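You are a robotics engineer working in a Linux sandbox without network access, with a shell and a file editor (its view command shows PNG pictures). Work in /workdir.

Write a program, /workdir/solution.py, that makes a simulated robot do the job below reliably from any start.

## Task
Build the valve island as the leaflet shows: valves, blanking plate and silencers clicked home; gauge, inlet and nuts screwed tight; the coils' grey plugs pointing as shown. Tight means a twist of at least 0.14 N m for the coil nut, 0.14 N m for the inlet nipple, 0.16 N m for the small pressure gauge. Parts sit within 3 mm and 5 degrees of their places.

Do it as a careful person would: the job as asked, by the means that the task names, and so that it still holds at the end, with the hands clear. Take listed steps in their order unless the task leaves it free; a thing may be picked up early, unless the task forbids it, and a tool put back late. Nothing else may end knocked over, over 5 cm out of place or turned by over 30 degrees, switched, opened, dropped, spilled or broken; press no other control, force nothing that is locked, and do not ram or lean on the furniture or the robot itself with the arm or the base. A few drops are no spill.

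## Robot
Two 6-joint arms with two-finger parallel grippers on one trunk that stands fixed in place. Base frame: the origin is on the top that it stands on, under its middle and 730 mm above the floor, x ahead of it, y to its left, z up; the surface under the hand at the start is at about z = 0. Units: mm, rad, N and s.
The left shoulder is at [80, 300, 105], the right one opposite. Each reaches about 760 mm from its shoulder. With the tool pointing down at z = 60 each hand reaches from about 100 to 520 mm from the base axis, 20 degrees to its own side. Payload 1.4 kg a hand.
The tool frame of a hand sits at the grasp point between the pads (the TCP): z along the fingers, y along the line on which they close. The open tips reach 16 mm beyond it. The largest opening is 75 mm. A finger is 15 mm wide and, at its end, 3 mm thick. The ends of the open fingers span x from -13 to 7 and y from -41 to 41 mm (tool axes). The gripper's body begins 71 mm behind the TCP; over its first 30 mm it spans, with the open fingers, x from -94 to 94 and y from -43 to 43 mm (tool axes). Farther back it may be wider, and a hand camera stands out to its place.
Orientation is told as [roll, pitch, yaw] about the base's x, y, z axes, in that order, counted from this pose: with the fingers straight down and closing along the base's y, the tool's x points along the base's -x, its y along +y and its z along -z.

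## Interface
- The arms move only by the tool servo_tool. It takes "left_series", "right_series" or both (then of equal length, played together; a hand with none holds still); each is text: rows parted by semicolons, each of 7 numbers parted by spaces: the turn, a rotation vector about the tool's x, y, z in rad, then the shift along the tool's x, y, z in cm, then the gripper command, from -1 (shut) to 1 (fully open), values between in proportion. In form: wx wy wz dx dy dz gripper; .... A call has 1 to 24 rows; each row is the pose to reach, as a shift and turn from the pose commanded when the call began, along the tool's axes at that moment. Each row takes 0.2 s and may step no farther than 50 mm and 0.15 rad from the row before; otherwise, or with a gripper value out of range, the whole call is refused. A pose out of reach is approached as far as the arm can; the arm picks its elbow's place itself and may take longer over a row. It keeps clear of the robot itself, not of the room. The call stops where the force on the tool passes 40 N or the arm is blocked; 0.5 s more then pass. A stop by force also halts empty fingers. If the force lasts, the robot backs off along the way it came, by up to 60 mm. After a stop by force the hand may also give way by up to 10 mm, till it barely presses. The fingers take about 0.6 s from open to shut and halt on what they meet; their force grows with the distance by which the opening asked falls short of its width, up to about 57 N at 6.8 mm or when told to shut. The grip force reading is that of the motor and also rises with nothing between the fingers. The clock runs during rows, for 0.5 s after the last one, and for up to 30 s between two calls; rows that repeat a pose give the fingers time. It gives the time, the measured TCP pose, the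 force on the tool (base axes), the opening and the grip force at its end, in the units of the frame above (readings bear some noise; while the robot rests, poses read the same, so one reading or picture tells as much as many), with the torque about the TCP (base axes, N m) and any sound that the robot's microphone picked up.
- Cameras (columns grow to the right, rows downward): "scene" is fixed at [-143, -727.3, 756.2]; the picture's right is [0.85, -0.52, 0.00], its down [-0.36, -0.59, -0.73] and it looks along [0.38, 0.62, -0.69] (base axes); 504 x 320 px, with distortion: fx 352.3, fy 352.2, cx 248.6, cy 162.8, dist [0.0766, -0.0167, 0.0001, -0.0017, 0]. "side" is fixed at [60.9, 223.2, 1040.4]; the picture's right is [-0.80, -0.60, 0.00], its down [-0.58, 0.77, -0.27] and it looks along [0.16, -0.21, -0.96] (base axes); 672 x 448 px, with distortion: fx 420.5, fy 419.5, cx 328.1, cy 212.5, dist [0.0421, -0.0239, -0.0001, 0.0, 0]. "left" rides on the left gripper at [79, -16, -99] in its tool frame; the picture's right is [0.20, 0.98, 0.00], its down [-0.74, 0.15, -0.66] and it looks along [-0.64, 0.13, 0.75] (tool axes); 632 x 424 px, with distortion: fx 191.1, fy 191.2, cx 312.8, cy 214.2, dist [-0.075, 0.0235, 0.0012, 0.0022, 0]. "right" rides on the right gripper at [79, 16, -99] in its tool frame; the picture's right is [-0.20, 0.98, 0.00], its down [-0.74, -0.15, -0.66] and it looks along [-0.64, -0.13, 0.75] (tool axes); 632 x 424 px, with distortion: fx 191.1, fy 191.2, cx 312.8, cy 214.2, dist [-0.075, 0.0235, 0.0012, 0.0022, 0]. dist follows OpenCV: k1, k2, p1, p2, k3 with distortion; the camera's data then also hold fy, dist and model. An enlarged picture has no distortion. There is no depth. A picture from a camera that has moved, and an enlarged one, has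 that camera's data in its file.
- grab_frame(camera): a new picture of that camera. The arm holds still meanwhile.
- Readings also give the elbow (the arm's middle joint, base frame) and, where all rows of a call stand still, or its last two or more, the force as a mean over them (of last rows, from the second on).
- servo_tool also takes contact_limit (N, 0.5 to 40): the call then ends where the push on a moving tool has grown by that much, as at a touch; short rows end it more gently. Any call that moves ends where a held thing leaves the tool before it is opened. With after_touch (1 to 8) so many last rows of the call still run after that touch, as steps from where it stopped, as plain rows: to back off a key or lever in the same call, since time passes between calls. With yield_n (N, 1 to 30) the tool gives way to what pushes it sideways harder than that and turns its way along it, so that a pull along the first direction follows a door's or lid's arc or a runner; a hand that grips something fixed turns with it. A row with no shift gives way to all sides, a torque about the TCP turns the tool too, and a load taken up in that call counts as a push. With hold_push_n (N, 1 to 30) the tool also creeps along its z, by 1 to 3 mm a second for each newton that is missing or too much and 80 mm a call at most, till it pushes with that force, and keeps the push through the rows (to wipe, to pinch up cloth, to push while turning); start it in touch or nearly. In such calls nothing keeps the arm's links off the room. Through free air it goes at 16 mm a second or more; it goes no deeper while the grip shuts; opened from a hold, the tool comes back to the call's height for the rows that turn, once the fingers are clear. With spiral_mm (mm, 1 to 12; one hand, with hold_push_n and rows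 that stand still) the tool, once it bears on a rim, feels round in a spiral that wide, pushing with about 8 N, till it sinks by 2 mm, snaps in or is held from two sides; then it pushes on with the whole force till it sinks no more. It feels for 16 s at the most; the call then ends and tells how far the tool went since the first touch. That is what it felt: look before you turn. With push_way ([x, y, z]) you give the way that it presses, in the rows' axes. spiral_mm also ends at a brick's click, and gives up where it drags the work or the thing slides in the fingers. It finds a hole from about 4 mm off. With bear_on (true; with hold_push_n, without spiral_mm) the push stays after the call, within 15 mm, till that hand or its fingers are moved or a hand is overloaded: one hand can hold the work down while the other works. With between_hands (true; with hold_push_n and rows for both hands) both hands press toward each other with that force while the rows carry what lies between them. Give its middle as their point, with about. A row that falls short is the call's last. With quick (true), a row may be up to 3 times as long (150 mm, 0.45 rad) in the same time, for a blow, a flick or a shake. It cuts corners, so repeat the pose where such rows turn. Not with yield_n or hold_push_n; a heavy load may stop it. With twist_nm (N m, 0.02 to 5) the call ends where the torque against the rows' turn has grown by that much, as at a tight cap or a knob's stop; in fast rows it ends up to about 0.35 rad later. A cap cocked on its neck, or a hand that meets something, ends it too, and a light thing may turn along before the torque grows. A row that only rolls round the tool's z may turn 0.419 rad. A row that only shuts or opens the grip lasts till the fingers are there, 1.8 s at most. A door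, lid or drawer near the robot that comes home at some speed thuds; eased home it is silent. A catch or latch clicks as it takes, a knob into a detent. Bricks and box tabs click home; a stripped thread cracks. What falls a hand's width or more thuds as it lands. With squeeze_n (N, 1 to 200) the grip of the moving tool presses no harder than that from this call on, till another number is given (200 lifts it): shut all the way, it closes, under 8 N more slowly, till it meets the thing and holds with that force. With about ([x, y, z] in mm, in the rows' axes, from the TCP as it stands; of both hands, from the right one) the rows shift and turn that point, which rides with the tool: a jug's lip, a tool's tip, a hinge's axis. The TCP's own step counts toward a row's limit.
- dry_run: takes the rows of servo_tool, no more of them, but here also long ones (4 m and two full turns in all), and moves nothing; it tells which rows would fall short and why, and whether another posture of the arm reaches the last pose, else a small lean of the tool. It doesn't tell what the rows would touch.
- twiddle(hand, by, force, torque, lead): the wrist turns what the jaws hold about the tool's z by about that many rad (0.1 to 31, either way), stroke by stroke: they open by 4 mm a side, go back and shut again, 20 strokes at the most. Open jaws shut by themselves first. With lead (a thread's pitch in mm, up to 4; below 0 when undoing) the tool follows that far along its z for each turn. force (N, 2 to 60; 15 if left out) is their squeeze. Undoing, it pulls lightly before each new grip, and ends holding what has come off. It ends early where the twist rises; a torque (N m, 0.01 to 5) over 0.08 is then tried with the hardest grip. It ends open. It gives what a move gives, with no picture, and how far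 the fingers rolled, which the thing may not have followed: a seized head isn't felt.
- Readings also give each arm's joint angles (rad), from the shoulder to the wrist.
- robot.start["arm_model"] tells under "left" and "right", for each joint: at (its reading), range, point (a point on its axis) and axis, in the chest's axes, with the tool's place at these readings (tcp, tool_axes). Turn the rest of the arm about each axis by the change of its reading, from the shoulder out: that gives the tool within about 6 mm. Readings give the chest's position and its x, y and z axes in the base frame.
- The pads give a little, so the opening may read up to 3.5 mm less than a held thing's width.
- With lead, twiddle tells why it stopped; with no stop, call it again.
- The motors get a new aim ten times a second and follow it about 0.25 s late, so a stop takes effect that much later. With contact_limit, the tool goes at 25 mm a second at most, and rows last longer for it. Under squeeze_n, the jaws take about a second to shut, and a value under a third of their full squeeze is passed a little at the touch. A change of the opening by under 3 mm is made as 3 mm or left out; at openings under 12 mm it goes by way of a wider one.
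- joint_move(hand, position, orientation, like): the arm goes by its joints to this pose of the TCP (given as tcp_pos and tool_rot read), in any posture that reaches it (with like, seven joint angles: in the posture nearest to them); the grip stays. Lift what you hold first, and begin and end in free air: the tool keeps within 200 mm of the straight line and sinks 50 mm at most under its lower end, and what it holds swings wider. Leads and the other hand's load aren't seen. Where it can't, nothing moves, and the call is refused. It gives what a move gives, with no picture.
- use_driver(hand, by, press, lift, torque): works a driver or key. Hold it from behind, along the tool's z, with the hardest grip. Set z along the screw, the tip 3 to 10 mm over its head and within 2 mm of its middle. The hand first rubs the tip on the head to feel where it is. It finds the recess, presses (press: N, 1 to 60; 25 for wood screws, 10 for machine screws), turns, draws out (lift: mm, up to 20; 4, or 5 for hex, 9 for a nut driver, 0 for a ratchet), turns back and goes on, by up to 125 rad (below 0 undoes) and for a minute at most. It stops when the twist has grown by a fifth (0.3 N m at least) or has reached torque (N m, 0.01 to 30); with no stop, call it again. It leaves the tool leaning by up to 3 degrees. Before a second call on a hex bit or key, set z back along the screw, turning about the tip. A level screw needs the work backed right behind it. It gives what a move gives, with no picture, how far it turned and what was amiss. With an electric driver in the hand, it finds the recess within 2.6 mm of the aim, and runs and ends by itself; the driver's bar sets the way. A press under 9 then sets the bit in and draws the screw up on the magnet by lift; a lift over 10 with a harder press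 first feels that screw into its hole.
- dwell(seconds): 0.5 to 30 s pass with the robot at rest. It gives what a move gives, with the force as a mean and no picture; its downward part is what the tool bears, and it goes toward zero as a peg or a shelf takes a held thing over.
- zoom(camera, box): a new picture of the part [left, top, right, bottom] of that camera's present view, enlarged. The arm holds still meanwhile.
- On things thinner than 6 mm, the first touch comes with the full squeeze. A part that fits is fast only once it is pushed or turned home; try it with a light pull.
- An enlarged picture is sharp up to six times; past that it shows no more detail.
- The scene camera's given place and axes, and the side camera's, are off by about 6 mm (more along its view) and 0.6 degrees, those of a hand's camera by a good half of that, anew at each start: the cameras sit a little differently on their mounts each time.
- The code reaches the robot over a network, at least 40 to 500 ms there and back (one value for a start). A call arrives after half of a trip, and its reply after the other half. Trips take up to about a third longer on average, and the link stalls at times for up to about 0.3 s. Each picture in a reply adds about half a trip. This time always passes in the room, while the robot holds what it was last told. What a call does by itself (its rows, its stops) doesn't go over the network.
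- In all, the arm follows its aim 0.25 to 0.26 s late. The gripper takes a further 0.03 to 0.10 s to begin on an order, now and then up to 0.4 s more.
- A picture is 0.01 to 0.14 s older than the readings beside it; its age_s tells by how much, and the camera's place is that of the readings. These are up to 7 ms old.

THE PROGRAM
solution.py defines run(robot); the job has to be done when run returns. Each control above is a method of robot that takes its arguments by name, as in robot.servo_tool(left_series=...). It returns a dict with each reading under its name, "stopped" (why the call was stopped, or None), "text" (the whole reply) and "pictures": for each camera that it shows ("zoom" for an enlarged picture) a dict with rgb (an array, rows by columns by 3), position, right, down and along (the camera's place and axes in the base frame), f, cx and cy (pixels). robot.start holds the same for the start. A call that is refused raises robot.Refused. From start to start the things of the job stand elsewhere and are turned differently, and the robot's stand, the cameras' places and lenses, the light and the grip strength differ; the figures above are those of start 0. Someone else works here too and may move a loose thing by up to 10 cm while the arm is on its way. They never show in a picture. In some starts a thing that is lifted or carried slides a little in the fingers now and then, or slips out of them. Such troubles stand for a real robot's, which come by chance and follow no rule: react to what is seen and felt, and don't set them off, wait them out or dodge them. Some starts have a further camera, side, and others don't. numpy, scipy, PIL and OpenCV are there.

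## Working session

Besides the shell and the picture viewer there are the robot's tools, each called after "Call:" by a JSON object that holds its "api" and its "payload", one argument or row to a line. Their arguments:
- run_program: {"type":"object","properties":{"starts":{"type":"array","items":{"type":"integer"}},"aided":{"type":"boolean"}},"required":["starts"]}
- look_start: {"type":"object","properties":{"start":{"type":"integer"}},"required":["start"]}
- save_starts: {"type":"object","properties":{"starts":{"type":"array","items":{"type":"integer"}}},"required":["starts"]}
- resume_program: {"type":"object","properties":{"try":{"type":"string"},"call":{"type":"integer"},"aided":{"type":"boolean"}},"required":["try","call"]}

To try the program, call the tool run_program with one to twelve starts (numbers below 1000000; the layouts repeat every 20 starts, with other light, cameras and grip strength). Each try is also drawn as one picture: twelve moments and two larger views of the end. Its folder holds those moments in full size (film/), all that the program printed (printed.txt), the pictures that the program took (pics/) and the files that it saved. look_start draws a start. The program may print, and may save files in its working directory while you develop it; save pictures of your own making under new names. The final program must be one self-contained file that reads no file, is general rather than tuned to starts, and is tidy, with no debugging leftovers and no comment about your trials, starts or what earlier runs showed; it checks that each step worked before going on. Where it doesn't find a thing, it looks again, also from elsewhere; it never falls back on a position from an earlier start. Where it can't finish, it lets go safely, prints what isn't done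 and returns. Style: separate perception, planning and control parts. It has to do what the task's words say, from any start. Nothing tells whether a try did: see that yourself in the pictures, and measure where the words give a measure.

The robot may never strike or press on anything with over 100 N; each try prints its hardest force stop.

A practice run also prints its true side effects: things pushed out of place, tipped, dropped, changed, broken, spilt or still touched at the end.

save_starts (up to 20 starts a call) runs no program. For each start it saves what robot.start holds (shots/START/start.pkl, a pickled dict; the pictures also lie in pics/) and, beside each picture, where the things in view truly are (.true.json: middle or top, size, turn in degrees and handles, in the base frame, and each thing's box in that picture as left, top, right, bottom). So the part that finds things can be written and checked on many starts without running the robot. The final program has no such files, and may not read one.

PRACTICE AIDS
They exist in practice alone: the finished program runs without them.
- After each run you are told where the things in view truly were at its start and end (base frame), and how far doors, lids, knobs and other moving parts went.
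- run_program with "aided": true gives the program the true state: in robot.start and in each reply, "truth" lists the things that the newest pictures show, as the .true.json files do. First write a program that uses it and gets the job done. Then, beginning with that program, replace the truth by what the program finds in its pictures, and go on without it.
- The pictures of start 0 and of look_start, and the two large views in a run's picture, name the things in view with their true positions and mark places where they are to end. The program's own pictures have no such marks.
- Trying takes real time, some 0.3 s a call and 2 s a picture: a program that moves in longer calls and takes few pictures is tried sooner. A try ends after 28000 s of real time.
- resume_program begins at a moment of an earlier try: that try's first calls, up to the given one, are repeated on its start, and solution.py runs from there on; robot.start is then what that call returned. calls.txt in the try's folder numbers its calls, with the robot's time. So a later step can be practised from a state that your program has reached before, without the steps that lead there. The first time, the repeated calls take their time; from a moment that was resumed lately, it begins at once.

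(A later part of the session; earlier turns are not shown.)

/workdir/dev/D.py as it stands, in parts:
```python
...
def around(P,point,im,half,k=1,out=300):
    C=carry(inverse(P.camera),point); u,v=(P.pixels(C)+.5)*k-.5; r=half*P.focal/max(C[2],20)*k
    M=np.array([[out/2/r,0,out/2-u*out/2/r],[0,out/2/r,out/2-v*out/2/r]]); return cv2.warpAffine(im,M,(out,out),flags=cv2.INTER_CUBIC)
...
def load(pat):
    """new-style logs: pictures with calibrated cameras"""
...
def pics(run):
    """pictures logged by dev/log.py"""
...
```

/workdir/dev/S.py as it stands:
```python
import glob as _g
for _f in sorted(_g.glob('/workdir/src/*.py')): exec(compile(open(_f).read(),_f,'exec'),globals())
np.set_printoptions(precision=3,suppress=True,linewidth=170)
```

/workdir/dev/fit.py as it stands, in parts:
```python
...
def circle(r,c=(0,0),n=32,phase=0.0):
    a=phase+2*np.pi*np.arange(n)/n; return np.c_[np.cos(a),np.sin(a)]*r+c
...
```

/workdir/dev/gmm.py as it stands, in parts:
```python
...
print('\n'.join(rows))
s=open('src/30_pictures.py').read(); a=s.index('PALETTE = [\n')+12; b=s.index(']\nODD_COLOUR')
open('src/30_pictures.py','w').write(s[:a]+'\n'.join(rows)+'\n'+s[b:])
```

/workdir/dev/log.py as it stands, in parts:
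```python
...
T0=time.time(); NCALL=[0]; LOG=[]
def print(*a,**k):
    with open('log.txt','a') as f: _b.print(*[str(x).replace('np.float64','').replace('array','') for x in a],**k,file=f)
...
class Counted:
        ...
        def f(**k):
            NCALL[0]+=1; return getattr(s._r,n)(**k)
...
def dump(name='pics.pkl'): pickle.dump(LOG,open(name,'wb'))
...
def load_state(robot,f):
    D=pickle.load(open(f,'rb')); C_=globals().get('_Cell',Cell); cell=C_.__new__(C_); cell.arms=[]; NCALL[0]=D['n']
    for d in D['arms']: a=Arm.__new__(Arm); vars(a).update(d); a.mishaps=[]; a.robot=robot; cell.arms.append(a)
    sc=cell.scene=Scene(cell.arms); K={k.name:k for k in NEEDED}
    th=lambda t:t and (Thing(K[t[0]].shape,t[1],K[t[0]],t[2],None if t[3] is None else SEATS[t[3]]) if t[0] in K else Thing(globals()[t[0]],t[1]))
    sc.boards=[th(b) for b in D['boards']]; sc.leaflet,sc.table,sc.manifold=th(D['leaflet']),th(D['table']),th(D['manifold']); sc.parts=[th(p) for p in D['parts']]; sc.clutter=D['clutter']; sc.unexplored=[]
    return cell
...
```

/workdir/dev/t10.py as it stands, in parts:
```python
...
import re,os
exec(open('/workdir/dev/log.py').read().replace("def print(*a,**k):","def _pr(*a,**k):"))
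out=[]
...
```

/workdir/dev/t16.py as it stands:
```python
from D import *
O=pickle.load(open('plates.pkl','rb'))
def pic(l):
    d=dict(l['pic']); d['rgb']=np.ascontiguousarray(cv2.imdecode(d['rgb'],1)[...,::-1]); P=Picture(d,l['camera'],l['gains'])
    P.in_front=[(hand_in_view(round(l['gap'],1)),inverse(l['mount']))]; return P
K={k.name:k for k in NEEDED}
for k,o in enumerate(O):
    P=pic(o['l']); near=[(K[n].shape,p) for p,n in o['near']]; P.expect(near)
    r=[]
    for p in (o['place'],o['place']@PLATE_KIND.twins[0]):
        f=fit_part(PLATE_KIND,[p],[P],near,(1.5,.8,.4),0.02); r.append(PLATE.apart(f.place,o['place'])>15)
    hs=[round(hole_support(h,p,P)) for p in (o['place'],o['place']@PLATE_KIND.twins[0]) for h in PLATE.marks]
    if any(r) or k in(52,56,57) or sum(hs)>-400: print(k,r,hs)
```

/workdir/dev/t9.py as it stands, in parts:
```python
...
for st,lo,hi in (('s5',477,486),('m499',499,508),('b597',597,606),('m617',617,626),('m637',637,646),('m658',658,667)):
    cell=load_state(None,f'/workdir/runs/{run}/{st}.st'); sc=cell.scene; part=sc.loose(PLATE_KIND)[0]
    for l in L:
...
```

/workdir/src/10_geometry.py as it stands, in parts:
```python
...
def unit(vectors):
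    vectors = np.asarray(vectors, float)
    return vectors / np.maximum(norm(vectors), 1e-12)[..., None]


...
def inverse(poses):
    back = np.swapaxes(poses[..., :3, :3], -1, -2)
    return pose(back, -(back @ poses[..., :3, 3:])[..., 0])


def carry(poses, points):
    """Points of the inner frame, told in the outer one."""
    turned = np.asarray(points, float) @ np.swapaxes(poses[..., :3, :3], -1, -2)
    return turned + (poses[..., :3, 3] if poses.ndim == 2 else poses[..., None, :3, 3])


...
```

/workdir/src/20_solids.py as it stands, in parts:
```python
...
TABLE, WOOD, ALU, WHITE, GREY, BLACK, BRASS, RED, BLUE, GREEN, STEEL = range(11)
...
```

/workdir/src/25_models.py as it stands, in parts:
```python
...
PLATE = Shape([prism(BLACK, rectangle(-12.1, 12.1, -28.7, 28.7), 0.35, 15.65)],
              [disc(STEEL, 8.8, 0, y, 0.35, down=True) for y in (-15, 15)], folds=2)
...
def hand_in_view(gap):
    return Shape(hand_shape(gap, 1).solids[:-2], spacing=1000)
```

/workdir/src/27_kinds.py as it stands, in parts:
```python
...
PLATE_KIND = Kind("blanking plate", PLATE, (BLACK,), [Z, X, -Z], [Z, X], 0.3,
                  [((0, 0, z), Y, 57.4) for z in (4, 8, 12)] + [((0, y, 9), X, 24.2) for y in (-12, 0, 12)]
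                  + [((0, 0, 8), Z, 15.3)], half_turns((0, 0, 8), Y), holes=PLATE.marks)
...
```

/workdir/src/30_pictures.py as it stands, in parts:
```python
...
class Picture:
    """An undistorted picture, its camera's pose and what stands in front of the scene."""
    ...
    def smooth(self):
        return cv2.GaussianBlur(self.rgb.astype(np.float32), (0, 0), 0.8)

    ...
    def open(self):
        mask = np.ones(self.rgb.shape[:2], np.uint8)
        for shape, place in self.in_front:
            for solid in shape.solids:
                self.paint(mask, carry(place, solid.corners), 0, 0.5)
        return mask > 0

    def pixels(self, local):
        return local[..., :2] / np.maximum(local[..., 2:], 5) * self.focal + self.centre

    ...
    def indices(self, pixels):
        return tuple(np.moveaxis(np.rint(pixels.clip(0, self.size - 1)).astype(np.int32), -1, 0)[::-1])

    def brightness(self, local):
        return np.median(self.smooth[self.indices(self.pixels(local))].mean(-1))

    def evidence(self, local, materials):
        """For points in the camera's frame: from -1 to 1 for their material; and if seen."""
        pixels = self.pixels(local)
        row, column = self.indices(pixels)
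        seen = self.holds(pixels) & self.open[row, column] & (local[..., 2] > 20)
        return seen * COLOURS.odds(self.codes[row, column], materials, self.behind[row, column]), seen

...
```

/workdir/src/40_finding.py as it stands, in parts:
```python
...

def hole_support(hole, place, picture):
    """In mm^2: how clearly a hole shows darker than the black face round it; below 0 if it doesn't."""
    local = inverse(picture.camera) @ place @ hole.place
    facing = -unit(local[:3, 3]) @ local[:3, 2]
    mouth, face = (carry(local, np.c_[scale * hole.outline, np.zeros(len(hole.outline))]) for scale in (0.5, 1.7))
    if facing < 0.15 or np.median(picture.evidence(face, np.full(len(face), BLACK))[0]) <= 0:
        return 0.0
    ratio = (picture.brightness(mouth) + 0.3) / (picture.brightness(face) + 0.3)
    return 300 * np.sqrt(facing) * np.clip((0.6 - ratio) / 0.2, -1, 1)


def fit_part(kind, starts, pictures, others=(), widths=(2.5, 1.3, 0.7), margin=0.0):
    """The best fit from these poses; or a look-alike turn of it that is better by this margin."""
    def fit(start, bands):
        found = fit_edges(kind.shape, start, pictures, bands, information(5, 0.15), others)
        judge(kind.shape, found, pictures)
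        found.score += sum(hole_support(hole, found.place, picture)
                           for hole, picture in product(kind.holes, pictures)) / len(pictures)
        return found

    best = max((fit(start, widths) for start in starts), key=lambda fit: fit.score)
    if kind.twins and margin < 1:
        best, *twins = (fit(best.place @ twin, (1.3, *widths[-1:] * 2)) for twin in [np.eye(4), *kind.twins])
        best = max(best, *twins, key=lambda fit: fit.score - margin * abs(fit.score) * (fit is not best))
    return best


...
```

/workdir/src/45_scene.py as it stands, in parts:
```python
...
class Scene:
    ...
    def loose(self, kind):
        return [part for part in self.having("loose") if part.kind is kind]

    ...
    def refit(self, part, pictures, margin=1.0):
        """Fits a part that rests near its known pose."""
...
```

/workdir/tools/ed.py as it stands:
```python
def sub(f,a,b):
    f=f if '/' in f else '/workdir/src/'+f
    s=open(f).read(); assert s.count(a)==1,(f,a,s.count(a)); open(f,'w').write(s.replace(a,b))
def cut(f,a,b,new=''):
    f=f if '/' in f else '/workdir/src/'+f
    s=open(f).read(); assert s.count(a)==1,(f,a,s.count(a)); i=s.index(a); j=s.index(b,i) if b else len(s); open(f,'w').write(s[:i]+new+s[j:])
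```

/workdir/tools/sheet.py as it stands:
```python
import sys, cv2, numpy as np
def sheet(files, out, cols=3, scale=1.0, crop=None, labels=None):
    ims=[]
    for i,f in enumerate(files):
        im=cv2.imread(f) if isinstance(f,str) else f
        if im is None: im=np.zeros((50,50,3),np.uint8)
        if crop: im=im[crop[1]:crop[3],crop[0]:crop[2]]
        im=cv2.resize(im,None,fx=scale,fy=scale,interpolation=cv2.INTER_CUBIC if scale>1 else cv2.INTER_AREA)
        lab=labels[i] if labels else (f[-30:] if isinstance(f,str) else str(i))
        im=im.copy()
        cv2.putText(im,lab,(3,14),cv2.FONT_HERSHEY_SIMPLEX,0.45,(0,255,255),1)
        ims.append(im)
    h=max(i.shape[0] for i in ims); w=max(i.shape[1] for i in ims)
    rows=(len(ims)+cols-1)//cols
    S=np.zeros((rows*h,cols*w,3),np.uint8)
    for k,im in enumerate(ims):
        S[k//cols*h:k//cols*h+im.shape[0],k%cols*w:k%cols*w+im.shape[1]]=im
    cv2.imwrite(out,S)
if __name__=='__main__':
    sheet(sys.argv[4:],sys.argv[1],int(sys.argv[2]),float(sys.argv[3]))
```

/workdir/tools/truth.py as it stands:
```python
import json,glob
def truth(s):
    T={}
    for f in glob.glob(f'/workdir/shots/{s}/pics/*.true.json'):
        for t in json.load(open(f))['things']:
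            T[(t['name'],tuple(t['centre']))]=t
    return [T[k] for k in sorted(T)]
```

Call:
{"api": "run_program", "payload": {
  "starts": [94,96,98,99,106,107]
}}

```text
start 94: the program ran to its end; ended at 2039 s after 1035 calls; force stops 0; side effects: none; picture: runs/043_start94/film.png
truly, at the start (base frame, mm): valve manifold middle [359.0, 11.0, 20.0], turned 113.0 degrees; solenoid coil middle [359.0, 263.0, 23.0], turned 46.0 degrees; solenoid coil middle [388.0, 436.0, 23.0], turned -60.0 degrees; solenoid coil middle [477.0, 327.0, 23.0], turned -158.0 degrees; blue valve middle [294.0, 232.0, 22.0], turned 54.0 degrees; coil nut middle [278.0, -203.0, 15.0], turned 11.0 degrees; red valve middle [252.0, 369.0, 22.0], turned -138.0 degrees; coil nut middle [339.0, -266.0, 15.0], turned 151.0 degrees; green valve middle [320.0, 315.0, 43.0], turned -90.0 degrees; coil nut middle [385.0, -174.0, 11.0], turned 39.0 degrees; blanking plate middle [319.0, -350.0, 17.0], turned 105.0 degrees; silencer middle [465.0, -201.0, 17.0], turned 161.0 degrees; silencer middle [466.0, -324.0, 17.0], turned 168.0 degrees; inlet nipple middle [390.0, -425.0, 19.0], turned 158.0 degrees; small pressure gauge middle [487.0, -384.0, 27.0], turned 115.0 degrees; valve board middle [365.0, 315.0, 10.0], turned -90.0 degrees
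truly, at the end (base frame, mm): valve manifold middle [228.0, 27.0, 20.0], turned 149.0 degrees; solenoid coil middle [172.0, 34.0, 76.0], turned 149.0 degrees; solenoid coil middle [245.0, -9.0, 76.0], turned 149.0 degrees; solenoid coil middle [281.0, -31.0, 76.0], turned 150.0 degrees; blue valve middle [292.0, -12.0, 66.0], turned 149.0 degrees; coil nut middle [249.0, -2.0, 96.0], turned 155.0 degrees; red valve middle [256.0, 10.0, 66.0], turned 149.0 degrees; coil nut middle [285.0, -24.0, 96.0], turned 149.0 degrees; green valve middle [184.0, 53.0, 66.0], turned 149.0 degrees; coil nut middle [177.0, 41.0, 96.0], turned 123.0 degrees; blanking plate middle [220.0, 31.0, 40.0], turned -31.0 degrees; silencer middle [141.0, 54.0, 45.0], turned 45.0 degrees; silencer middle [163.0, 90.0, 45.0], turned 49.0 degrees; inlet nipple middle [121.0, 90.0, 45.0], turned -61.0 degrees; small pressure gauge middle [332.0, -36.0, 42.0], turned -133.0 degrees; valve board middle [365.0, 315.0, 10.0], turned -90.0 degrees

start 96: the program ran to its end; ended at 2657 s after 1270 calls; force stops 0; side effects: none; picture: runs/043_start96/film.png
truly, at the start (base frame, mm): valve manifold middle [307.0, 20.0, 20.0], turned -174.0 degrees; solenoid coil middle [343.0, 190.0, 23.0], turned -126.0 degrees; solenoid coil middle [426.0, 227.0, 23.0], turned -169.0 degrees; solenoid coil middle [408.0, 431.0, 23.0], turned -103.0 degrees; blue valve middle [245.0, 165.0, 13.0], turned -90.0 degrees; coil nut middle [247.0, -286.0, 15.0], turned -109.0 degrees; red valve middle [216.0, 354.0, 22.0], turned 87.0 degrees; coil nut middle [224.0, -212.0, 15.0], turned 48.0 degrees; green valve middle [228.0, 263.0, 22.0], turned -143.0 degrees; coil nut middle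 [395.0, -319.0, 15.0], turned -109.0 degrees; blanking plate middle [331.0, -268.0, 17.0], turned 173.0 degrees; silencer middle [359.0, -195.0, 16.0], turned 25.0 degrees; silencer middle [279.0, -430.0, 17.0], turned -43.0 degrees; inlet nipple middle [292.0, -364.0, 19.0], turned 158.0 degrees; small pressure gauge middle [432.0, -422.0, 27.0], turned -140.0 degrees; fittings board middle [310.0, -314.0, 13.0], turned -93.0 degrees
truly, at the end (base frame, mm): valve manifold middle [232.0, 21.0, 20.0], turned 151.0 degrees; solenoid coil middle [250.0, -14.0, 76.0], turned 150.0 degrees; solenoid coil middle [286.0, -34.0, 76.0], turned 149.0 degrees; solenoid coil middle [176.0, 26.0, 76.0], turned 151.0 degrees; blue valve middle [297.0, -15.0, 66.0], turned 151.0 degrees; coil nut middle [290.0, -27.0, 96.0], turned -68.0 degrees; red valve middle [260.0, 5.0, 66.0], turned 151.0 degrees; coil nut middle [254.0, -7.0, 96.0], turned 154.0 degrees; green valve middle [187.0, 46.0, 66.0], turned 151.0 degrees; coil nut middle [180.0, 33.0, 96.0], turned 1.0 degrees; blanking plate middle [224.0, 25.0, 40.0], turned -29.0 degrees; silencer middle [165.0, 82.0, 45.0], turned 48.0 degrees; silencer middle [144.0, 45.0, 45.0], turned 32.0 degrees; inlet nipple middle [123.0, 81.0, 45.0], turned -58.0 degrees; small pressure gauge middle [338.0, -38.0, 42.0], turned 117.0 degrees; fittings board middle [310.0, -314.0, 13.0], turned -93.0 degrees

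start 98: the program ran to its end; ended at 2204 s after 1170 calls; force stops 0; side effects: none; picture: runs/043_start98/film.png
truly, at the start (base frame, mm): valve manifold middle [291.0, -67.0, 20.0], turned 177.0 degrees; solenoid coil middle [470.0, 360.0, 16.0], turned 34.0 degrees; solenoid coil middle [405.0, 363.0, 15.0], turned 106.0 degrees; solenoid coil middle [386.0, 160.0, 23.0], turned 100.0 degrees; blue valve middle [293.0, 167.0, 22.0], turned 132.0 degrees; coil nut middle [268.0, -306.0, 15.0], turned -59.0 degrees; red valve middle [281.0, 314.0, 22.0], turned 10.0 degrees; coil nut middle [269.0, -370.0, 15.0], turned 13.0 degrees; green valve middle [332.0, 69.0, 17.0], turned -90.0 degrees; coil nut middle [363.0, -301.0, 15.0], turned 43.0 degrees; blanking plate middle [307.0, -527.0, 16.0], turned 32.0 degrees; silencer middle [382.0, -456.0, 17.0], turned 94.0 degrees; silencer middle [540.0, -317.0, 8.0], turned -48.0 degrees; inlet nipple middle [325.0, -447.0, 19.0], turned 173.0 degrees; small pressure gauge middle [529.0, -396.0, 20.0], turned -87.0 degrees; valve board middle [365.0, 215.0, 10.0], turned -90.0 degrees
truly, at the end (base frame, mm): valve manifold middle [217.0, 8.0, 20.0], turned 134.0 degrees; solenoid coil middle [223.0, -31.0, 76.0], turned 134.0 degrees; solenoid coil middle [165.0, 30.0, 76.0], turned 133.0 degrees; solenoid coil middle [252.0, -61.0, 76.0], turned 132.0 degrees; blue valve middle [268.0, -46.0, 66.0], turned 133.0 degrees; coil nut middle [171.0, 36.0, 96.0], turned 79.0 degrees; red valve middle [239.0, -16.0, 66.0], turned 133.0 degrees; coil nut middle [258.0, -56.0, 96.0], turned 96.0 degrees; green valve middle [181.0, 45.0, 66.0], turned 133.0 degrees; coil nut middle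 [229.0, -25.0, 96.0], turned 78.0 degrees; blanking plate middle [210.0, 15.0, 40.0], turned 134.0 degrees; silencer middle [141.0, 58.0, 45.0], turned -3.0 degrees; silencer middle [171.0, 86.0, 45.0], turned -156.0 degrees; inlet nipple middle [131.0, 98.0, 45.0], turned 104.0 degrees; small pressure gauge middle [301.0, -80.0, 42.0], turned -133.0 degrees; black plug middle [255.0, 379.0, 7.0], turned 90.0 degrees

start 99: the program ran to its end; ended at 2115 s after 1080 calls; force stops 0; side effects: none; picture: runs/043_start99/film.png
truly, at the start (base frame, mm): valve manifold middle [285.0, -107.0, 20.0], turned -125.0 degrees; solenoid coil middle [495.0, 139.0, 23.0], turned -77.0 degrees; solenoid coil middle [526.0, 305.0, 12.0], turned -55.0 degrees; solenoid coil middle [347.0, 273.0, 23.0], turned -171.0 degrees; blue valve middle [309.0, 94.0, 22.0], turned -104.0 degrees; coil nut middle [284.0, -387.0, 15.0], turned -170.0 degrees; red valve middle [277.0, 293.0, 22.0], turned -18.0 degrees; coil nut middle [268.0, -328.0, 15.0], turned 45.0 degrees; green valve middle [320.0, 215.0, 43.0], turned -90.0 degrees; coil nut middle [443.0, -538.0, 11.0], turned -40.0 degrees; blanking plate middle [474.0, -384.0, 17.0], turned -25.0 degrees; silencer middle [295.0, -500.0, 17.0], turned 88.0 degrees; silencer middle [349.0, -353.0, 17.0], turned -118.0 degrees; inlet nipple middle [390.0, -338.0, 19.0], turned -145.0 degrees; small pressure gauge middle [488.0, -474.0, 27.0], turned 167.0 degrees; valve board middle [365.0, 215.0, 10.0], turned -90.0 degrees
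truly, at the end (base frame, mm): valve manifold middle [219.0, 11.0, 20.0], turned 140.0 degrees; solenoid coil middle [230.0, -27.0, 76.0], turned 141.0 degrees; solenoid coil middle [165.0, 27.0, 76.0], turned 140.0 degrees; solenoid coil middle [262.0, -54.0, 76.0], turned 139.0 degrees; blue valve middle [276.0, -38.0, 66.0], turned 140.0 degrees; coil nut middle [267.0, -48.0, 96.0], turned -133.0 degrees; red valve middle [244.0, -11.0, 66.0], turned 140.0 degrees; coil nut middle [235.0, -21.0, 96.0], turned 159.0 degrees; green valve middle [180.0, 44.0, 66.0], turned 140.0 degrees; coil nut middle [171.0, 33.0, 96.0], turned -140.0 degrees; blanking plate middle [212.0, 17.0, 40.0], turned 140.0 degrees; silencer middle [138.0, 51.0, 45.0], turned 2.0 degrees; silencer middle [165.0, 83.0, 45.0], turned -70.0 degrees; inlet nipple middle [124.0, 91.0, 45.0], turned 169.0 degrees; small pressure gauge middle [312.0, -68.0, 42.0], turned 77.0 degrees; black plug middle [256.0, 379.0, 7.0], turned 90.0 degrees

start 106: the program ran to its end; ended at 2665 s after 1237 calls; force stops 0; side effects: none; picture: runs/043_start106/film.png
truly, at the start (base frame, mm): valve manifold middle [259.0, -1.0, 20.0], turned -170.0 degrees; solenoid coil middle [321.0, 268.0, 23.0], turned -71.0 degrees; solenoid coil middle [341.0, 172.0, 23.0], turned -128.0 degrees; solenoid coil middle [434.0, 161.0, 23.0], turned 84.0 degrees; blue valve middle [270.0, 195.0, 43.0], turned -90.0 degrees; coil nut middle [206.0, -308.0, 15.0], turned 112.0 degrees; red valve middle [277.0, 388.0, 22.0], turned 90.0 degrees; coil nut middle [247.0, -207.0, 6.0], turned -162.0 degrees; green valve middle [235.0, 261.0, 22.0], turned 109.0 degrees; coil nut middle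 [279.0, -480.0, 15.0], turned -116.0 degrees; blanking plate middle [331.0, -234.0, 13.0], turned -98.0 degrees; silencer middle [315.0, -352.0, 17.0], turned 64.0 degrees; silencer middle [443.0, -358.0, 8.0], turned -18.0 degrees; inlet nipple middle [425.0, -276.0, 19.0], turned 65.0 degrees; small pressure gauge middle [292.0, -414.0, 27.0], turned 53.0 degrees; valve board middle [315.0, 265.0, 10.0], turned -90.0 degrees
truly, at the end (base frame, mm): valve manifold middle [222.0, 10.0, 20.0], turned 141.0 degrees; solenoid coil middle [234.0, -28.0, 76.0], turned 141.0 degrees; solenoid coil middle [266.0, -54.0, 76.0], turned 140.0 degrees; solenoid coil middle [169.0, 24.0, 76.0], turned 140.0 degrees; blue valve middle [280.0, -37.0, 66.0], turned 141.0 degrees; coil nut middle [173.0, 31.0, 96.0], turned -87.0 degrees; red valve middle [248.0, -11.0, 66.0], turned 141.0 degrees; coil nut middle [272.0, -48.0, 96.0], turned -95.0 degrees; green valve middle [182.0, 41.0, 66.0], turned 141.0 degrees; coil nut middle [239.0, -22.0, 96.0], turned -63.0 degrees; blanking plate middle [215.0, 15.0, 40.0], turned -39.0 degrees; silencer middle [140.0, 48.0, 45.0], turned 27.0 degrees; silencer middle [166.0, 81.0, 45.0], turned 153.0 degrees; inlet nipple middle [125.0, 87.0, 45.0], turned -10.0 degrees; small pressure gauge middle [317.0, -67.0, 42.0], turned -47.0 degrees; fittings board middle [292.0, -378.0, 13.0], turned -91.0 degrees

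start 107: the program ran to its end; ended at 2137 s after 1069 calls; force stops 0; side effects: none; picture: runs/043_start107/film.png
truly, at the start (base frame, mm): valve manifold middle [284.0, 45.0, 20.0], turned -13.0 degrees; solenoid coil middle [438.0, 242.0, 23.0], turned -5.0 degrees; solenoid coil middle [369.0, 482.0, 16.0], turned 76.0 degrees; solenoid coil middle [513.0, 221.0, 12.0], turned -96.0 degrees; blue valve middle [320.0, 245.0, 43.0], turned -90.0 degrees; coil nut middle [310.0, -189.0, 15.0], turned 83.0 degrees; red valve middle [260.0, 438.0, 22.0], turned 116.0 degrees; coil nut middle [310.0, -152.0, 6.0], turned 71.0 degrees; green valve middle [320.0, 315.0, 43.0], turned -90.0 degrees; coil nut middle [339.0, -320.0, 15.0], turned -94.0 degrees; blanking plate middle [331.0, -451.0, 13.0], turned -95.0 degrees; silencer middle [490.0, -306.0, 17.0], turned 177.0 degrees; silencer middle [377.0, -319.0, 17.0], turned 5.0 degrees; inlet nipple middle [386.0, -380.0, 19.0], turned 151.0 degrees; small pressure gauge middle [504.0, -425.0, 18.0], turned 41.0 degrees; fittings board middle [365.0, -305.0, 13.0], turned -90.0 degrees
truly, at the end (base frame, mm): valve manifold middle [253.0, -8.0, 20.0], turned -29.0 degrees; solenoid coil middle [199.0, 48.0, 76.0], turned -29.0 degrees; solenoid coil middle [235.0, 27.0, 76.0], turned -29.0 degrees; solenoid coil middle [308.0, -14.0, 76.0], turned -29.0 degrees; blue valve middle [188.0, 29.0, 66.0], turned -29.0 degrees; red valve middle [224.0, 8.0, 66.0], turned -29.0 degrees; green valve middle [297.0, -33.0, 66.0], turned -30.0 degrees; coil nut middle [304.0, -21.0, 96.0], turned 42.0 degrees; blanking plate middle [261.0, -12.0, 40.0], turned 151.0 degrees; silencer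 middle [340.0, -33.0, 45.0], turned -70.0 degrees; silencer middle [319.0, -69.0, 45.0], turned -47.0 degrees; inlet nipple middle [361.0, -69.0, 45.0], turned -59.0 degrees; small pressure gauge middle [147.0, 52.0, 42.0], turned -77.0 degrees; fittings board middle [365.0, -305.0, 13.0], turned -90.0 degrees; valve board middle [365.0, 315.0, 10.0], turned -90.0 degrees; black plug middle [255.0, 479.0, 7.0], turned 90.0 degrees
```

```bash
cd /workdir && python dev/sum.py 043 | cut -c1-260
```

```text
== 043_start106 10 stagings 2 slides
 [571] blanking plate r: not where it was; S 
 [593] blanking plate r: otherwise than thought; 
 [604] blanking plate r: the blanking plate doesn't enter; {refit 0.99 0.95 d1.3 gap57.4 (1.6 2.3 20.6) (-1.9 0.3 8.1) (0.8 -0.1 8.2) <625 the right tool went since the first touch: [0.1, 0.4, -0.1]>  FEEL (0.5 -0.3 8.2) (-0.7 0.1 8.2) <633 the right tool went
 [689] blanking plate r: otherwise than thought; 
 [721] blanking plate l: {DRIFT5.7 refit 0.94 0.85 d7.6 gap57.2} 
 [742] blanking plate l: the grasp doesn't suit the blanking plate as it lies; 
 [1090] coil nut r SEAT: check coil DRIFT4.1 seated 0.66 0.27 z0.8 yaw-2.5; 
 The valve island is built. END 1237 t 1633 cpu 189 mb 537 yaws -0.1 -0.6
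== 043_start107 9 stagings 1 slides
 [150] gauge r SEAT c3: not where it was; S 
 [654] coil r stage [14: {DRIFT4.0 refit 0.81 0.90 d5.0 gap43.4} 
 [676] coil r SEAT c3 w: {refit 0.82 0.87 d5.5 gap23.4 (-1.0 -0.4 46.0) (1.7 -1.3 36.4) (-0.1 -1.2 36.4) <696 the right tool went since the first touch: [0.2, 0.0, 0.0]>  FEEL (-0.2 -0.4 0.8) (-0.2 -0.9 1.3) seated 0.76 0.66 z0.7 yaw0.9} 
 The valve island is built. END 1069 t 1336 cpu 168 mb 456 yaws -1.6 1.4 1.3
== 043_start94 7 stagings 1 slides
 : {<<12 left hand out of reach, approached as far as the arm can: row 5 (row 5: joint 4 at its end (1 is at the shoulder); short>>} 
 [152] gauge r SEAT c2: not where it was; S 
 [168] gauge r stage [3: {DRIFT4.6 refit 0.86 0.52 d2.4 gap38.5} 
 [428] silencer l SEAT: {DRIFT7.0 refit 0.89 0.74 d5.0 gap13.5 HELD 0.84 d5.6 a3 (-3.4 -5.6 22.1) (0.3 -0.5 3.2) p8 (0.4 -0.1 3.1) p15 (0.3 -0.1 3.1) <448 heard: snap> p21 seated 0.76 -0.00 z3.0 yaw-1.1} 
 [656] coil l SEAT c3 w: {refit 0.79 0.96 d1.4 gap43.5 (1.5 0.0 47.4) (1.9 0.5 25.1) (0.7 0.4 9.0) (0.8 0.5 8.5) (0.8 0.5 7.8) (1.0 0.5 7.3) (1.2 0.5 6.8) (1.2 0.4 6.3) seated 0.68 0.48 z-0.2 yaw1.2} 
 The valve island is built. END 1035 t 1242 cpu 149 mb 454 yaws 0.9 0.2 -0.3
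== 043_start96 10 stagings 1 slides
 : MISS small pressure gauge [432.0, -422.0, 27.0] 0; FALSE gauge [ 673.66 -175.46   24.03]; S 
 [568] blue valve r sta: not where it was; S 
 [753] green valve l SE: slip; S 
 [801] coil l SEAT c3 w: {refit 0.77 0.94 d1.3 gap43.3 (-0.1 -0.6 46.3) (2.3 0.5 22.7) (0.7 0.4 7.8) (2.2 0.6 7.7) (2.4 0.4 7.0) (2.5 0.4 6.2) (2.4 0.4 5.4) (2.5 0.4 4.8) seated 0.72 0.47 z0.1 yaw0.5} 
 [831] coil l SEAT c3 w: {refit 0.77 0.93 d1.6 gap43.3 (1.4 -1.0 46.4) (2.4 0.0 25.6) (1.5 0.3 10.8) (1.3 0.4 7.9) (1.3 0.3 6.7) (1.2 0.5 5.6) (1.6 0.5 5.0) (1.6 0.5 4.1) seated 0.72 0.84 z-0.3 yaw2.1} 
 The valve island is built. END 1270 t 1602 cpu 182 mb 454 yaws -0.6 0.3 0.3
== 043_start98 8 stagings 1 slides
 The valve island is built. END 1170 t 1383 cpu 149 mb 452 yaws -2.3 0.3 0.3
== 043_start99 6 stagings 3 slides
 : TILT coil nut [443.0, -538.0, 11.0] 35 23; 
 [924] coil nut r SEAT: not where it was; S 
 The valve island is built. END 1080 t 1357 cpu 147 mb 457 yaws -1.1 0.5 0.3
```

View /workdir/runs/043_start107/film.png

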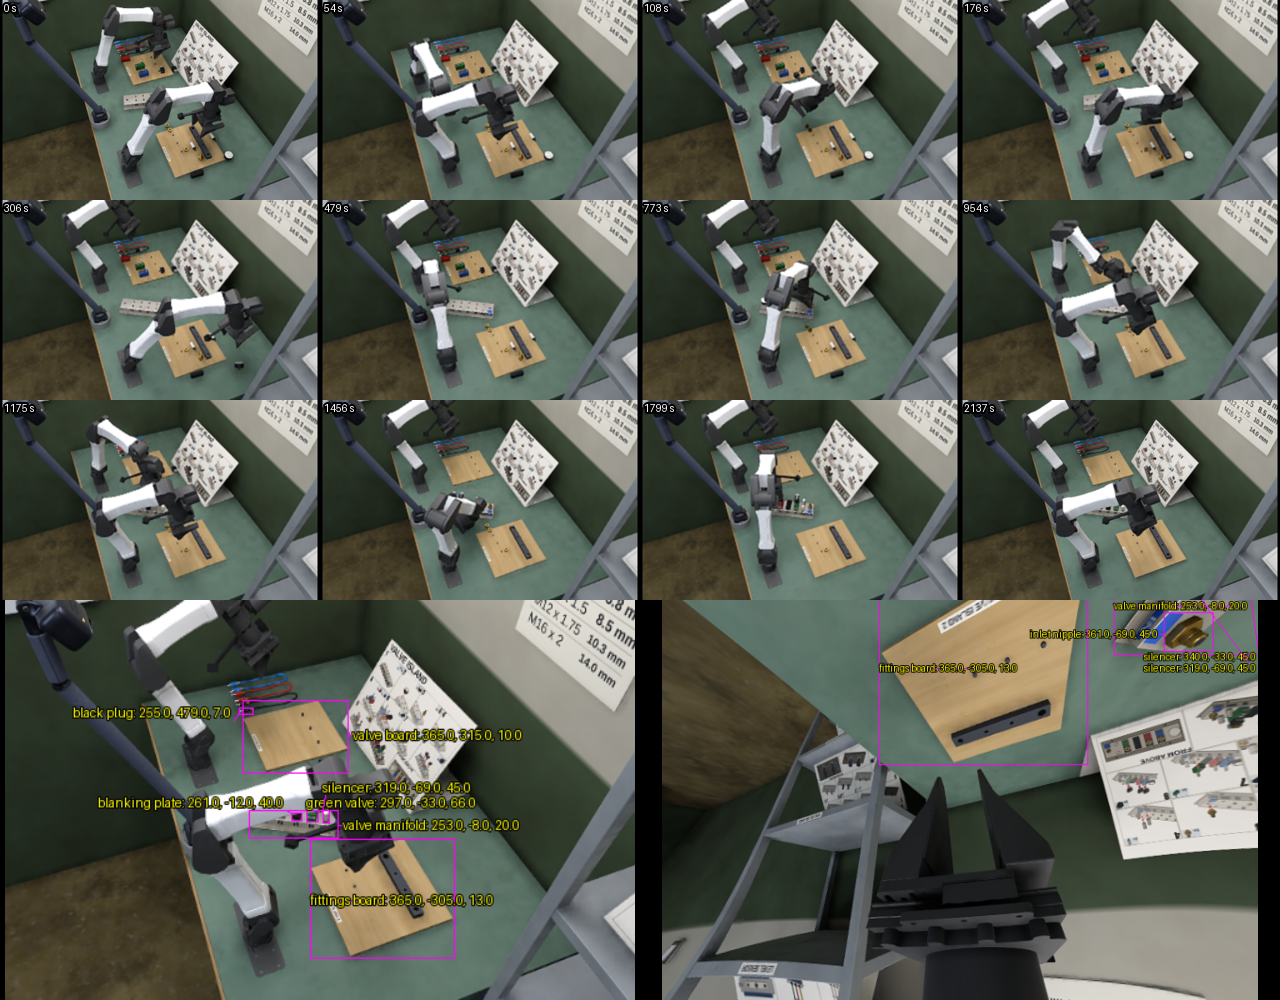

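```bash
cd /workdir && grep -n -A3 "blanking plate [lr]" runs/043_start106/log.txt | cut -c1-700; ls runs/043_start106/s | awk -F_ '$1>570 && $1<770' | tr '\n' ' '; ls runs/043_start107/s | tail -4;  python tools/sheet.py /tmp/a.png 3 0.6 $(ls runs/043_start107/s/*seated* | tail -3)
```

```text
26:[571 t656] blanking plate r stage [ 350. -170.   -0.] c11 w57 [23. 50.] [ 328. -235.   12.]
27-blanking plate: the blanking plate is not where it was
28-    refit 0.91 0.78 d3.0 gap57.4 <<579 stopped in row 6 (right hand): the held thing left the tool; the commanded pose is now the measured one>>
29-  searched [593] [[ 330. -233.   45.]] missing []
30:[593 t680] blanking plate r stage [ 346. -177.   12.] c21 w57 [22. 50.] [ 332. -215.    8.]
31:blanking plate: the blanking plate lies otherwise than thought
32-    refit 0.96 0.87 d71.3
33:[604 t688] blanking plate r SEAT c3 w57 [0. 0.] [ 333. -214.    8.]
34-blanking plate: the blanking plate doesn't enter
35-    refit 0.99 0.95 d1.3 gap57.4 (1.6 2.3 20.6) (-1.9 0.3 8.1) (0.8 -0.1 8.2) <625 the right tool went since the first touch: [0.1, 0.4, -0.1]> <<625 the right tool went since the first touch: [0.1, 0.4, -0.1]>> FEEL (0.5 -0.3 8.2) (-0.7 0.1 8.2) <633 the right tool went since the first touch: [0.6, -0.1, -0.2]> <<633 the right tool went since the first touch: [0.6, -0.1, -0.2]>> FEEL (-1.6 -0.5 8.0) (0.6 0.0 8.6) <641 the right tool went since the first touch: [0.1, 0.2, -0.1]> <<641 the right tool went since the first touch: [0.1, 0.2, -0.1]>> FEEL (-0.1 -0.2 8.7) (-0.6 -0.7 7.8) <649 the right tool went since the first touch: [0.0, 0.4, 0.1]> <<649 the right tool went since the first t
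36:[689 t833] blanking plate r SEAT c4 w57 [0. 0.] [ 334. -215.    8.]
37:blanking plate: the blanking plate lies otherwise than thought
38-    refit 0.92 0.99 d70.4
39:[701 t847] blanking plate r stage [ 346. -177.   12.] c21 w57 [23. 50.] [ 330. -213.    8.]
40-    refit 0.92 0.76 d3.3 gap57.4
41:[721 t869] blanking plate l stage [380. 440.  -0.] c13 w57 [52. 29.] [ 350. -170.   12.]
42-    DRIFT5.7 refit 0.94 0.85 d7.6 gap57.2
43:[742 t886] blanking plate l SEAT c4 w57 [15. 15.] [380. 440.   8.]
44-blanking plate: the grasp doesn't suit the blanking plate as it lies
45-    refit 0.59 0.76 d18.0
46:[747 t889] blanking plate l SEAT c4 w57 [26.  7.] [377. 439.  18.]
47-    refit 0.81 0.96 d13.6 gap57.4 HELD 0.88 d1.5 a9 (1.9 -5.2 25.7) (0.0 -0.0 1.8) p8 (-0.1 0.1 1.5) <766 heard: snap> p15 seated 0.96 0.91 z0.2 yaw0.0
48-[770 t917] green valve l stage [ 230. -140.   -0.] c9 w9 [30. 60.] [239. 245.  21.]
49-    refit 0.68 1.00 d2.0 gap8.0
0571_seated.jpg 0571_sight.jpg 0575_refit.jpg 0597_refit.jpg 0608_refit.jpg 0616_sight.jpg 0619_sight.jpg 0623_sight.jpg 0627_sight.jpg 0631_sight.jpg 0635_sight.jpg 0639_sight.jpg 0643_sight.jpg 0647_sight.jpg 0651_sight.jpg 0655_sight.jpg 0659_sight.jpg 0663_sight.jpg 0667_sight.jpg 0671_sight.jpg 0675_sight.jpg 0694_refit.jpg 0705_refit.jpg 0726_refit.jpg 0747_refit.jpg 0752_refit.jpg 0760_held.jpg 0760_sight.jpg 0763_sight.jpg 0765_sight.jpg 1064_seated.jpg
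1064_sight.jpg
1068_seated.jpg
1068_sight.jpg
```

View /tmp/a.png

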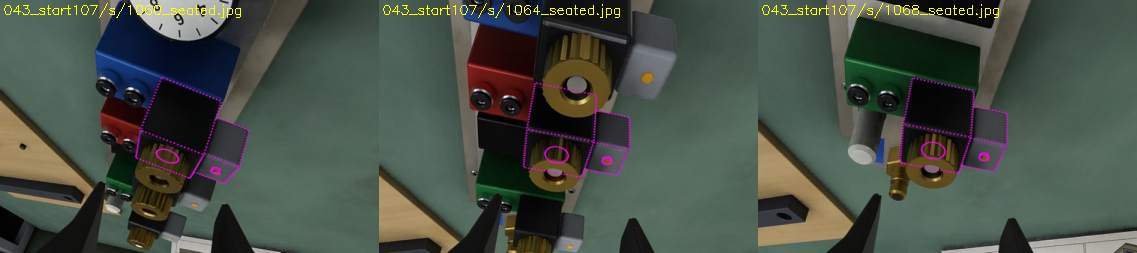

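```bash
cd /workdir/dev && cat > t17.py <<'E'
from D import *
exec(open('/workdir/dev/log.py').read().replace("def print(*a,**k):","def _pr(*a,**k):"))
run='043_start106'
L=pics(run)
ims=[]
import os; print([l for l in open(f'/workdir/runs/{run}/states.txt')][10:20])
for st,lo,hi in (('m593',593,604),('m604',604,609),('m689',689,701),('m701',701,706)):
    cell=load_state(None,f'/workdir/runs/{run}/{st}.st'); sc=cell.scene; part=sc.loose(PLATE_KIND)[0]
    print(st,part.place[2,:3].round(2))
    for l in L:
        if lo<l['n']<=hi:
            P=l['P']; f=sc.refit(part,[P],1.0); p=f.place if f.place[2,2]<0 else f.place@PLATE_KIND.twins[0]
            o=[]
            for hole in PLATE.marks:
                local=inverse(P.camera)@p@hole.place
                mouth, face = (carry(local, np.c_[scale * hole.outline, np.zeros(len(hole.outline))]) for scale in (0.5, 1.7))
                o.append('%.1f/%.1f ev%.1f hs%.0f'%(P.brightness(mouth),P.brightness(face),np.median(P.evidence(face, np.full(len(face), BLACK))[0]),hole_support(hole,p,P)))
            print(l['n'],l['by'],'%.2f'%f.share,*o)
            im=np.clip(P.rgb[...,::-1].astype(float)*2.5,0,255).astype(np.uint8)
            ims.append(around(P,carry(f.place,part.shape.centre),im,42,1,280))
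ims+=[ims[0]*0]*(-len(ims)%5)
cv2.imwrite('/tmp/a.png',np.vstack([np.hstack(ims[i:i+5]) for i in range(0,len(ims),5)]))
E
python t17.py
```

```text
['state s4 call 526\n', 'state m546 call 546\n', 'state s5 call 571\n', 'state m593 call 593\n', 'state m604 call 604\n', 'state m689 call 689\n', 'state m701 call 701\n', 'state m721 call 721\n', 'state m742 call 742\n', 'state m747 call 747\n']
m593 [-0. -0. -1.]
597 look_closely 0.90 53.2/60.8 ev1.0 hs-296 58.1/76.0 ev1.0 hs-244
599 views_of 0.93 19.5/32.5 ev1.0 hs-6 27.9/39.2 ev1.0 hs-167
602 views_of 0.88 25.8/41.9 ev1.0 hs-26 7.3/25.0 ev1.0 hs286
604 views_of 0.90 23.1/41.2 ev1.0 hs54 45.9/68.5 ev1.0 hs-104
m604 [0. 0. 1.]
608 look_closely 0.99 2.1/11.1 ev1.0 hs277 2.9/24.5 ev1.0 hs274
m689 [0. 0. 1.]
694 look_closely 0.99 3.2/9.6 ev1.0 hs274 2.3/13.2 ev1.0 hs277
696 views_of 0.98 12.0/26.1 ev1.0 hs194 23.5/37.9 ev1.0 hs-31
699 views_of 0.92 63.3/78.5 ev1.0 hs-295 10.9/52.7 ev1.0 hs287
701 views_of 0.95 2.8/33.5 ev1.0 hs221 1.6/24.1 ev1.0 hs238
m701 [-0.  0. -1.]
705 look_closely 0.92 51.7/59.0 ev1.0 hs-297 59.2/71.6 ev1.0 hs-295
```

View /tmp/a.png

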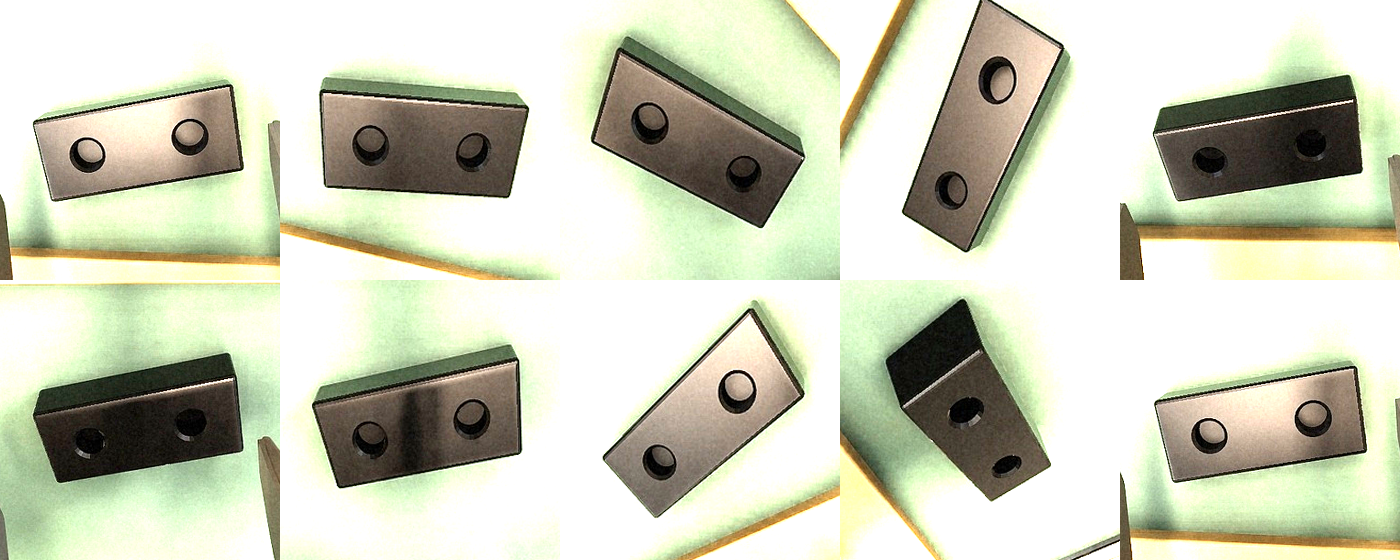

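```bash
cd /workdir/dev && cat > t18.py <<'E'
from D import *
exec(open('/workdir/dev/log.py').read().replace("def print(*a,**k):","def _pr(*a,**k):"))
O=pickle.load(open('plates.pkl','rb'))[:64]
for k,o in enumerate(O): o['holes']=k in(52,54,55,56,57)
run='043_start106'; L=pics(run)
for st,lo,hi in (('m593',593,604),('m604',604,609),('m689',689,701),('m701',701,706)):
    cell=load_state(None,f'/workdir/runs/{run}/{st}.st'); sc=cell.scene; part=sc.loose(PLATE_KIND)[0]
    for l in L:
        if lo<l['n']<=hi:
            f=sc.refit(part,[l['P']],1.0); O.append(dict(run=run,l={k:v for k,v in l.items() if k!='P'},place=f.place,near=[],holes=True))
pickle.dump(O,open('plates.pkl','wb'))
def pic(l):
    d=dict(l['pic']); d['rgb']=np.ascontiguousarray(cv2.imdecode(d['rgb'],1)[...,::-1]); P=Picture(d,l['camera'],l['gains'])
    P.in_front=[(hand_in_view(round(l['gap'],1)),inverse(l['mount']))]; return P
V=[]
for o in O:
    P=pic(o['l']); place=o['place']; tw=PLATE_KIND.twins[0]
    face=[unit(carry(inverse(p),P.camera[:3,3]))[2] for p in (place,place@tw)]
    if min(face)>-.15: continue
    p=place if face[0]<face[1] else place@tw
    for hole in PLATE.marks:
        local=inverse(P.camera)@p@hole.place
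        def b(*sc): return P.smooth[P.indices(P.pixels(carry(local,np.concatenate([np.c_[s*hole.outline,np.zeros(20)] for s in sc]))))].mean(-1)
        V.append((o['holes'],b(.4,.7,.85,1),b(1.5,1.7,1.9)))
np.set_printoptions(precision=2,suppress=True,linewidth=200)
for qi,qo in((10,10),(15,15),(20,20),(20,30),(25,25),(30,30),(20,50)):
    r=np.array([(np.percentile(a,qi)+.3)/(np.percentile(c,qo)+.3) for h,a,c in V]); h=np.array([v[0] for v in V])
    print(qi,qo,'holes',np.sort(r[h])[-6:],'plain',np.sort(r[~h])[:6])
E
python t18.py
```

```text
10 10 holes [0.19 0.19 0.19 0.21 0.21 0.23] plain [0.54 0.73 0.77 0.78 0.81 0.82]
15 15 holes [0.19 0.2  0.2  0.23 0.24 0.25] plain [0.65 0.7  0.73 0.75 0.8  0.81]
20 20 holes [0.2  0.21 0.23 0.24 0.25 0.25] plain [0.7  0.72 0.8  0.8  0.81 0.82]
20 30 holes [0.19 0.2  0.2  0.23 0.23 0.24] plain [0.65 0.68 0.69 0.71 0.75 0.77]
25 25 holes [0.22 0.23 0.23 0.25 0.26 0.28] plain [0.72 0.74 0.79 0.79 0.83 0.86]
30 30 holes [0.26 0.26 0.26 0.28 0.3  0.31] plain [0.78 0.78 0.79 0.81 0.83 0.87]
20 50 holes [0.16 0.17 0.17 0.2  0.22 0.23] plain [0.54 0.57 0.62 0.64 0.65 0.67]
```

```bash
cd /workdir && PYTHONPATH=tools python - <<'E'
from ed import *
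cut('src/40_finding.py','def hole_support','def fit_part(kind','''def hole_support(hole, place, picture):
    """In mm^2: how clearly a hole's wall is darker than the black face round it; below 0 if it isn't."""
    def rings(*scales):
        return carry(local, np.pad(np.concatenate([scale * hole.outline for scale in scales]), ((0, 0), (0, 1))))

    local = inverse(picture.camera) @ place @ hole.place
    facing, mouth, face = -unit(local[:3, 3]) @ local[:3, 2], rings(0.4, 0.7, 0.85, 1), rings(1.5, 1.7, 1.9)
    if facing < 0.15 or np.median(picture.evidence(face, np.full(len(face), BLACK))[0]) <= 0:
        return 0.0
    return 300 * np.sqrt(facing) * np.clip((0.5 - picture.shade(mouth) / picture.shade(face)) / 0.2, -1, 1)


''')
sub('src/30_pictures.py','''    def brightness(self, local):
        return np.median(self.smooth[self.indices(self.pixels(local))].mean(-1))
''','''    def shade(self, local):
        """The brightness that the darkest quarter of these points stays under."""
        return np.percentile(self.smooth[self.indices(self.pixels(local))].mean(-1), 25) + 0.3
''')
E
cd dev; sed -i 's/if any(r) or k in(52,56,57) or sum(hs)>-400: print(k,r,hs)/if any(r) or o["holes"] or sum(hs)>-400: print(k,o["holes"],round(o["place"][2,2]),[int(x) for x in r],hs)/' t16.py; python t16.py; cd ..; python tools/sheet.py /tmp/a.png 3 0.7 runs/043_start106/s/07{26,47,52}_refit.jpg; ls runs/043_start106/film
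```

```text
10 False 0 [0, 0] [0, 0, 0, 0]
12 False 0 [0, 0] [0, 0, -186, -188]
25 False -1 [1, 1] [-184, -182, 0, 0]
52 True 0 [0, 0] [0, 0, 0, 0]
54 True 0 [1, 1] [0, 0, 275, 273]
55 True 1 [1, 1] [0, 0, 265, 268]
56 True -1 [0, 0] [272, 274, 0, 0]
57 True -1 [0, 0] [223, 225, 0, 0]
64 True -1 [0, 0] [296, 293, 0, 0]
65 True -1 [0, 0] [290, 292, 0, 0]
66 True -1 [0, 0] [291, 286, 0, 0]
67 True -1 [0, 0] [290, 293, 0, 0]
68 True 1 [1, 1] [0, 0, 277, 274]
69 True 1 [1, 1] [0, 0, 274, 277]
70 True 1 [1, 1] [0, 0, 289, 290]
71 True 1 [1, 1] [0, 0, 295, 287]
72 True 1 [1, 1] [0, 0, 221, 238]
73 True -1 [0, 0] [297, 295, 0, 0]
00_0s.png
01_48s.png
02_138s.png
03_222s.png
04_373s.png
05_582s.png
06_886s.png
07_1096s.png
08_1363s.png
09_1692s.png
10_2311s.png
11_2665s.png
```

View /tmp/a.png

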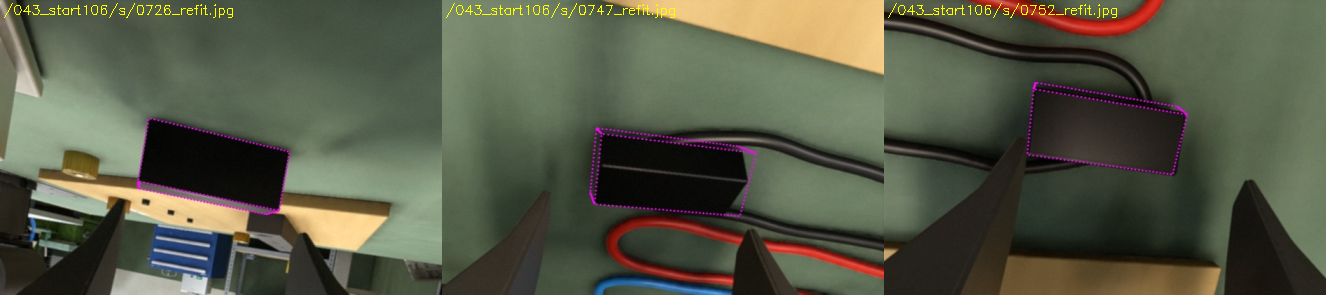

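```bash
cd /workdir/dev && cat > t19.py <<'E'
from D import *
import re,os
exec(open('/workdir/dev/log.py').read().replace("def print(*a,**k):","def _pr(*a,**k):"))
ims=[]
for d in sorted(glob.glob('/workdir/runs/04[013]_start*'))[:18]:
    cell=load_state(None,d+'/a.st'); sc=cell.scene
    im=np.full((230,440,3),255,np.uint8); px=lambda p:(int(220-p[1]/3),int(230-p[0]/3))
    for b in sc.boards+[sc.manifold]:
        c=carry(b.place,b.shape.solids[0].corners); cv2.polylines(im,[cv2.convexHull(np.array([px(p) for p in c]))],True,(0,140,200))
    for p in sc.clutter: cv2.circle(im,px(p),0,(0,0,0))
    for p in sc.parts: cv2.circle(im,px(p.centre),4,(200,0,0))
    for m in re.findall(r'stage \[([^\]]*)\]',open(d+'/log.txt').read()):
        cv2.circle(im,px([float(x) for x in m.split()]),3,(0,0,255),-1)
    cv2.putText(im,d[-8:],(2,224),0,.4,(0,0,0)); im[-1]=0; im[:,-1]=0; ims.append(im)
cv2.imwrite('/tmp/a.png',np.vstack([np.hstack(ims[i:i+3]) for i in range(0,18,3)]))
E
python t19.py
```

```text
(no output)
```

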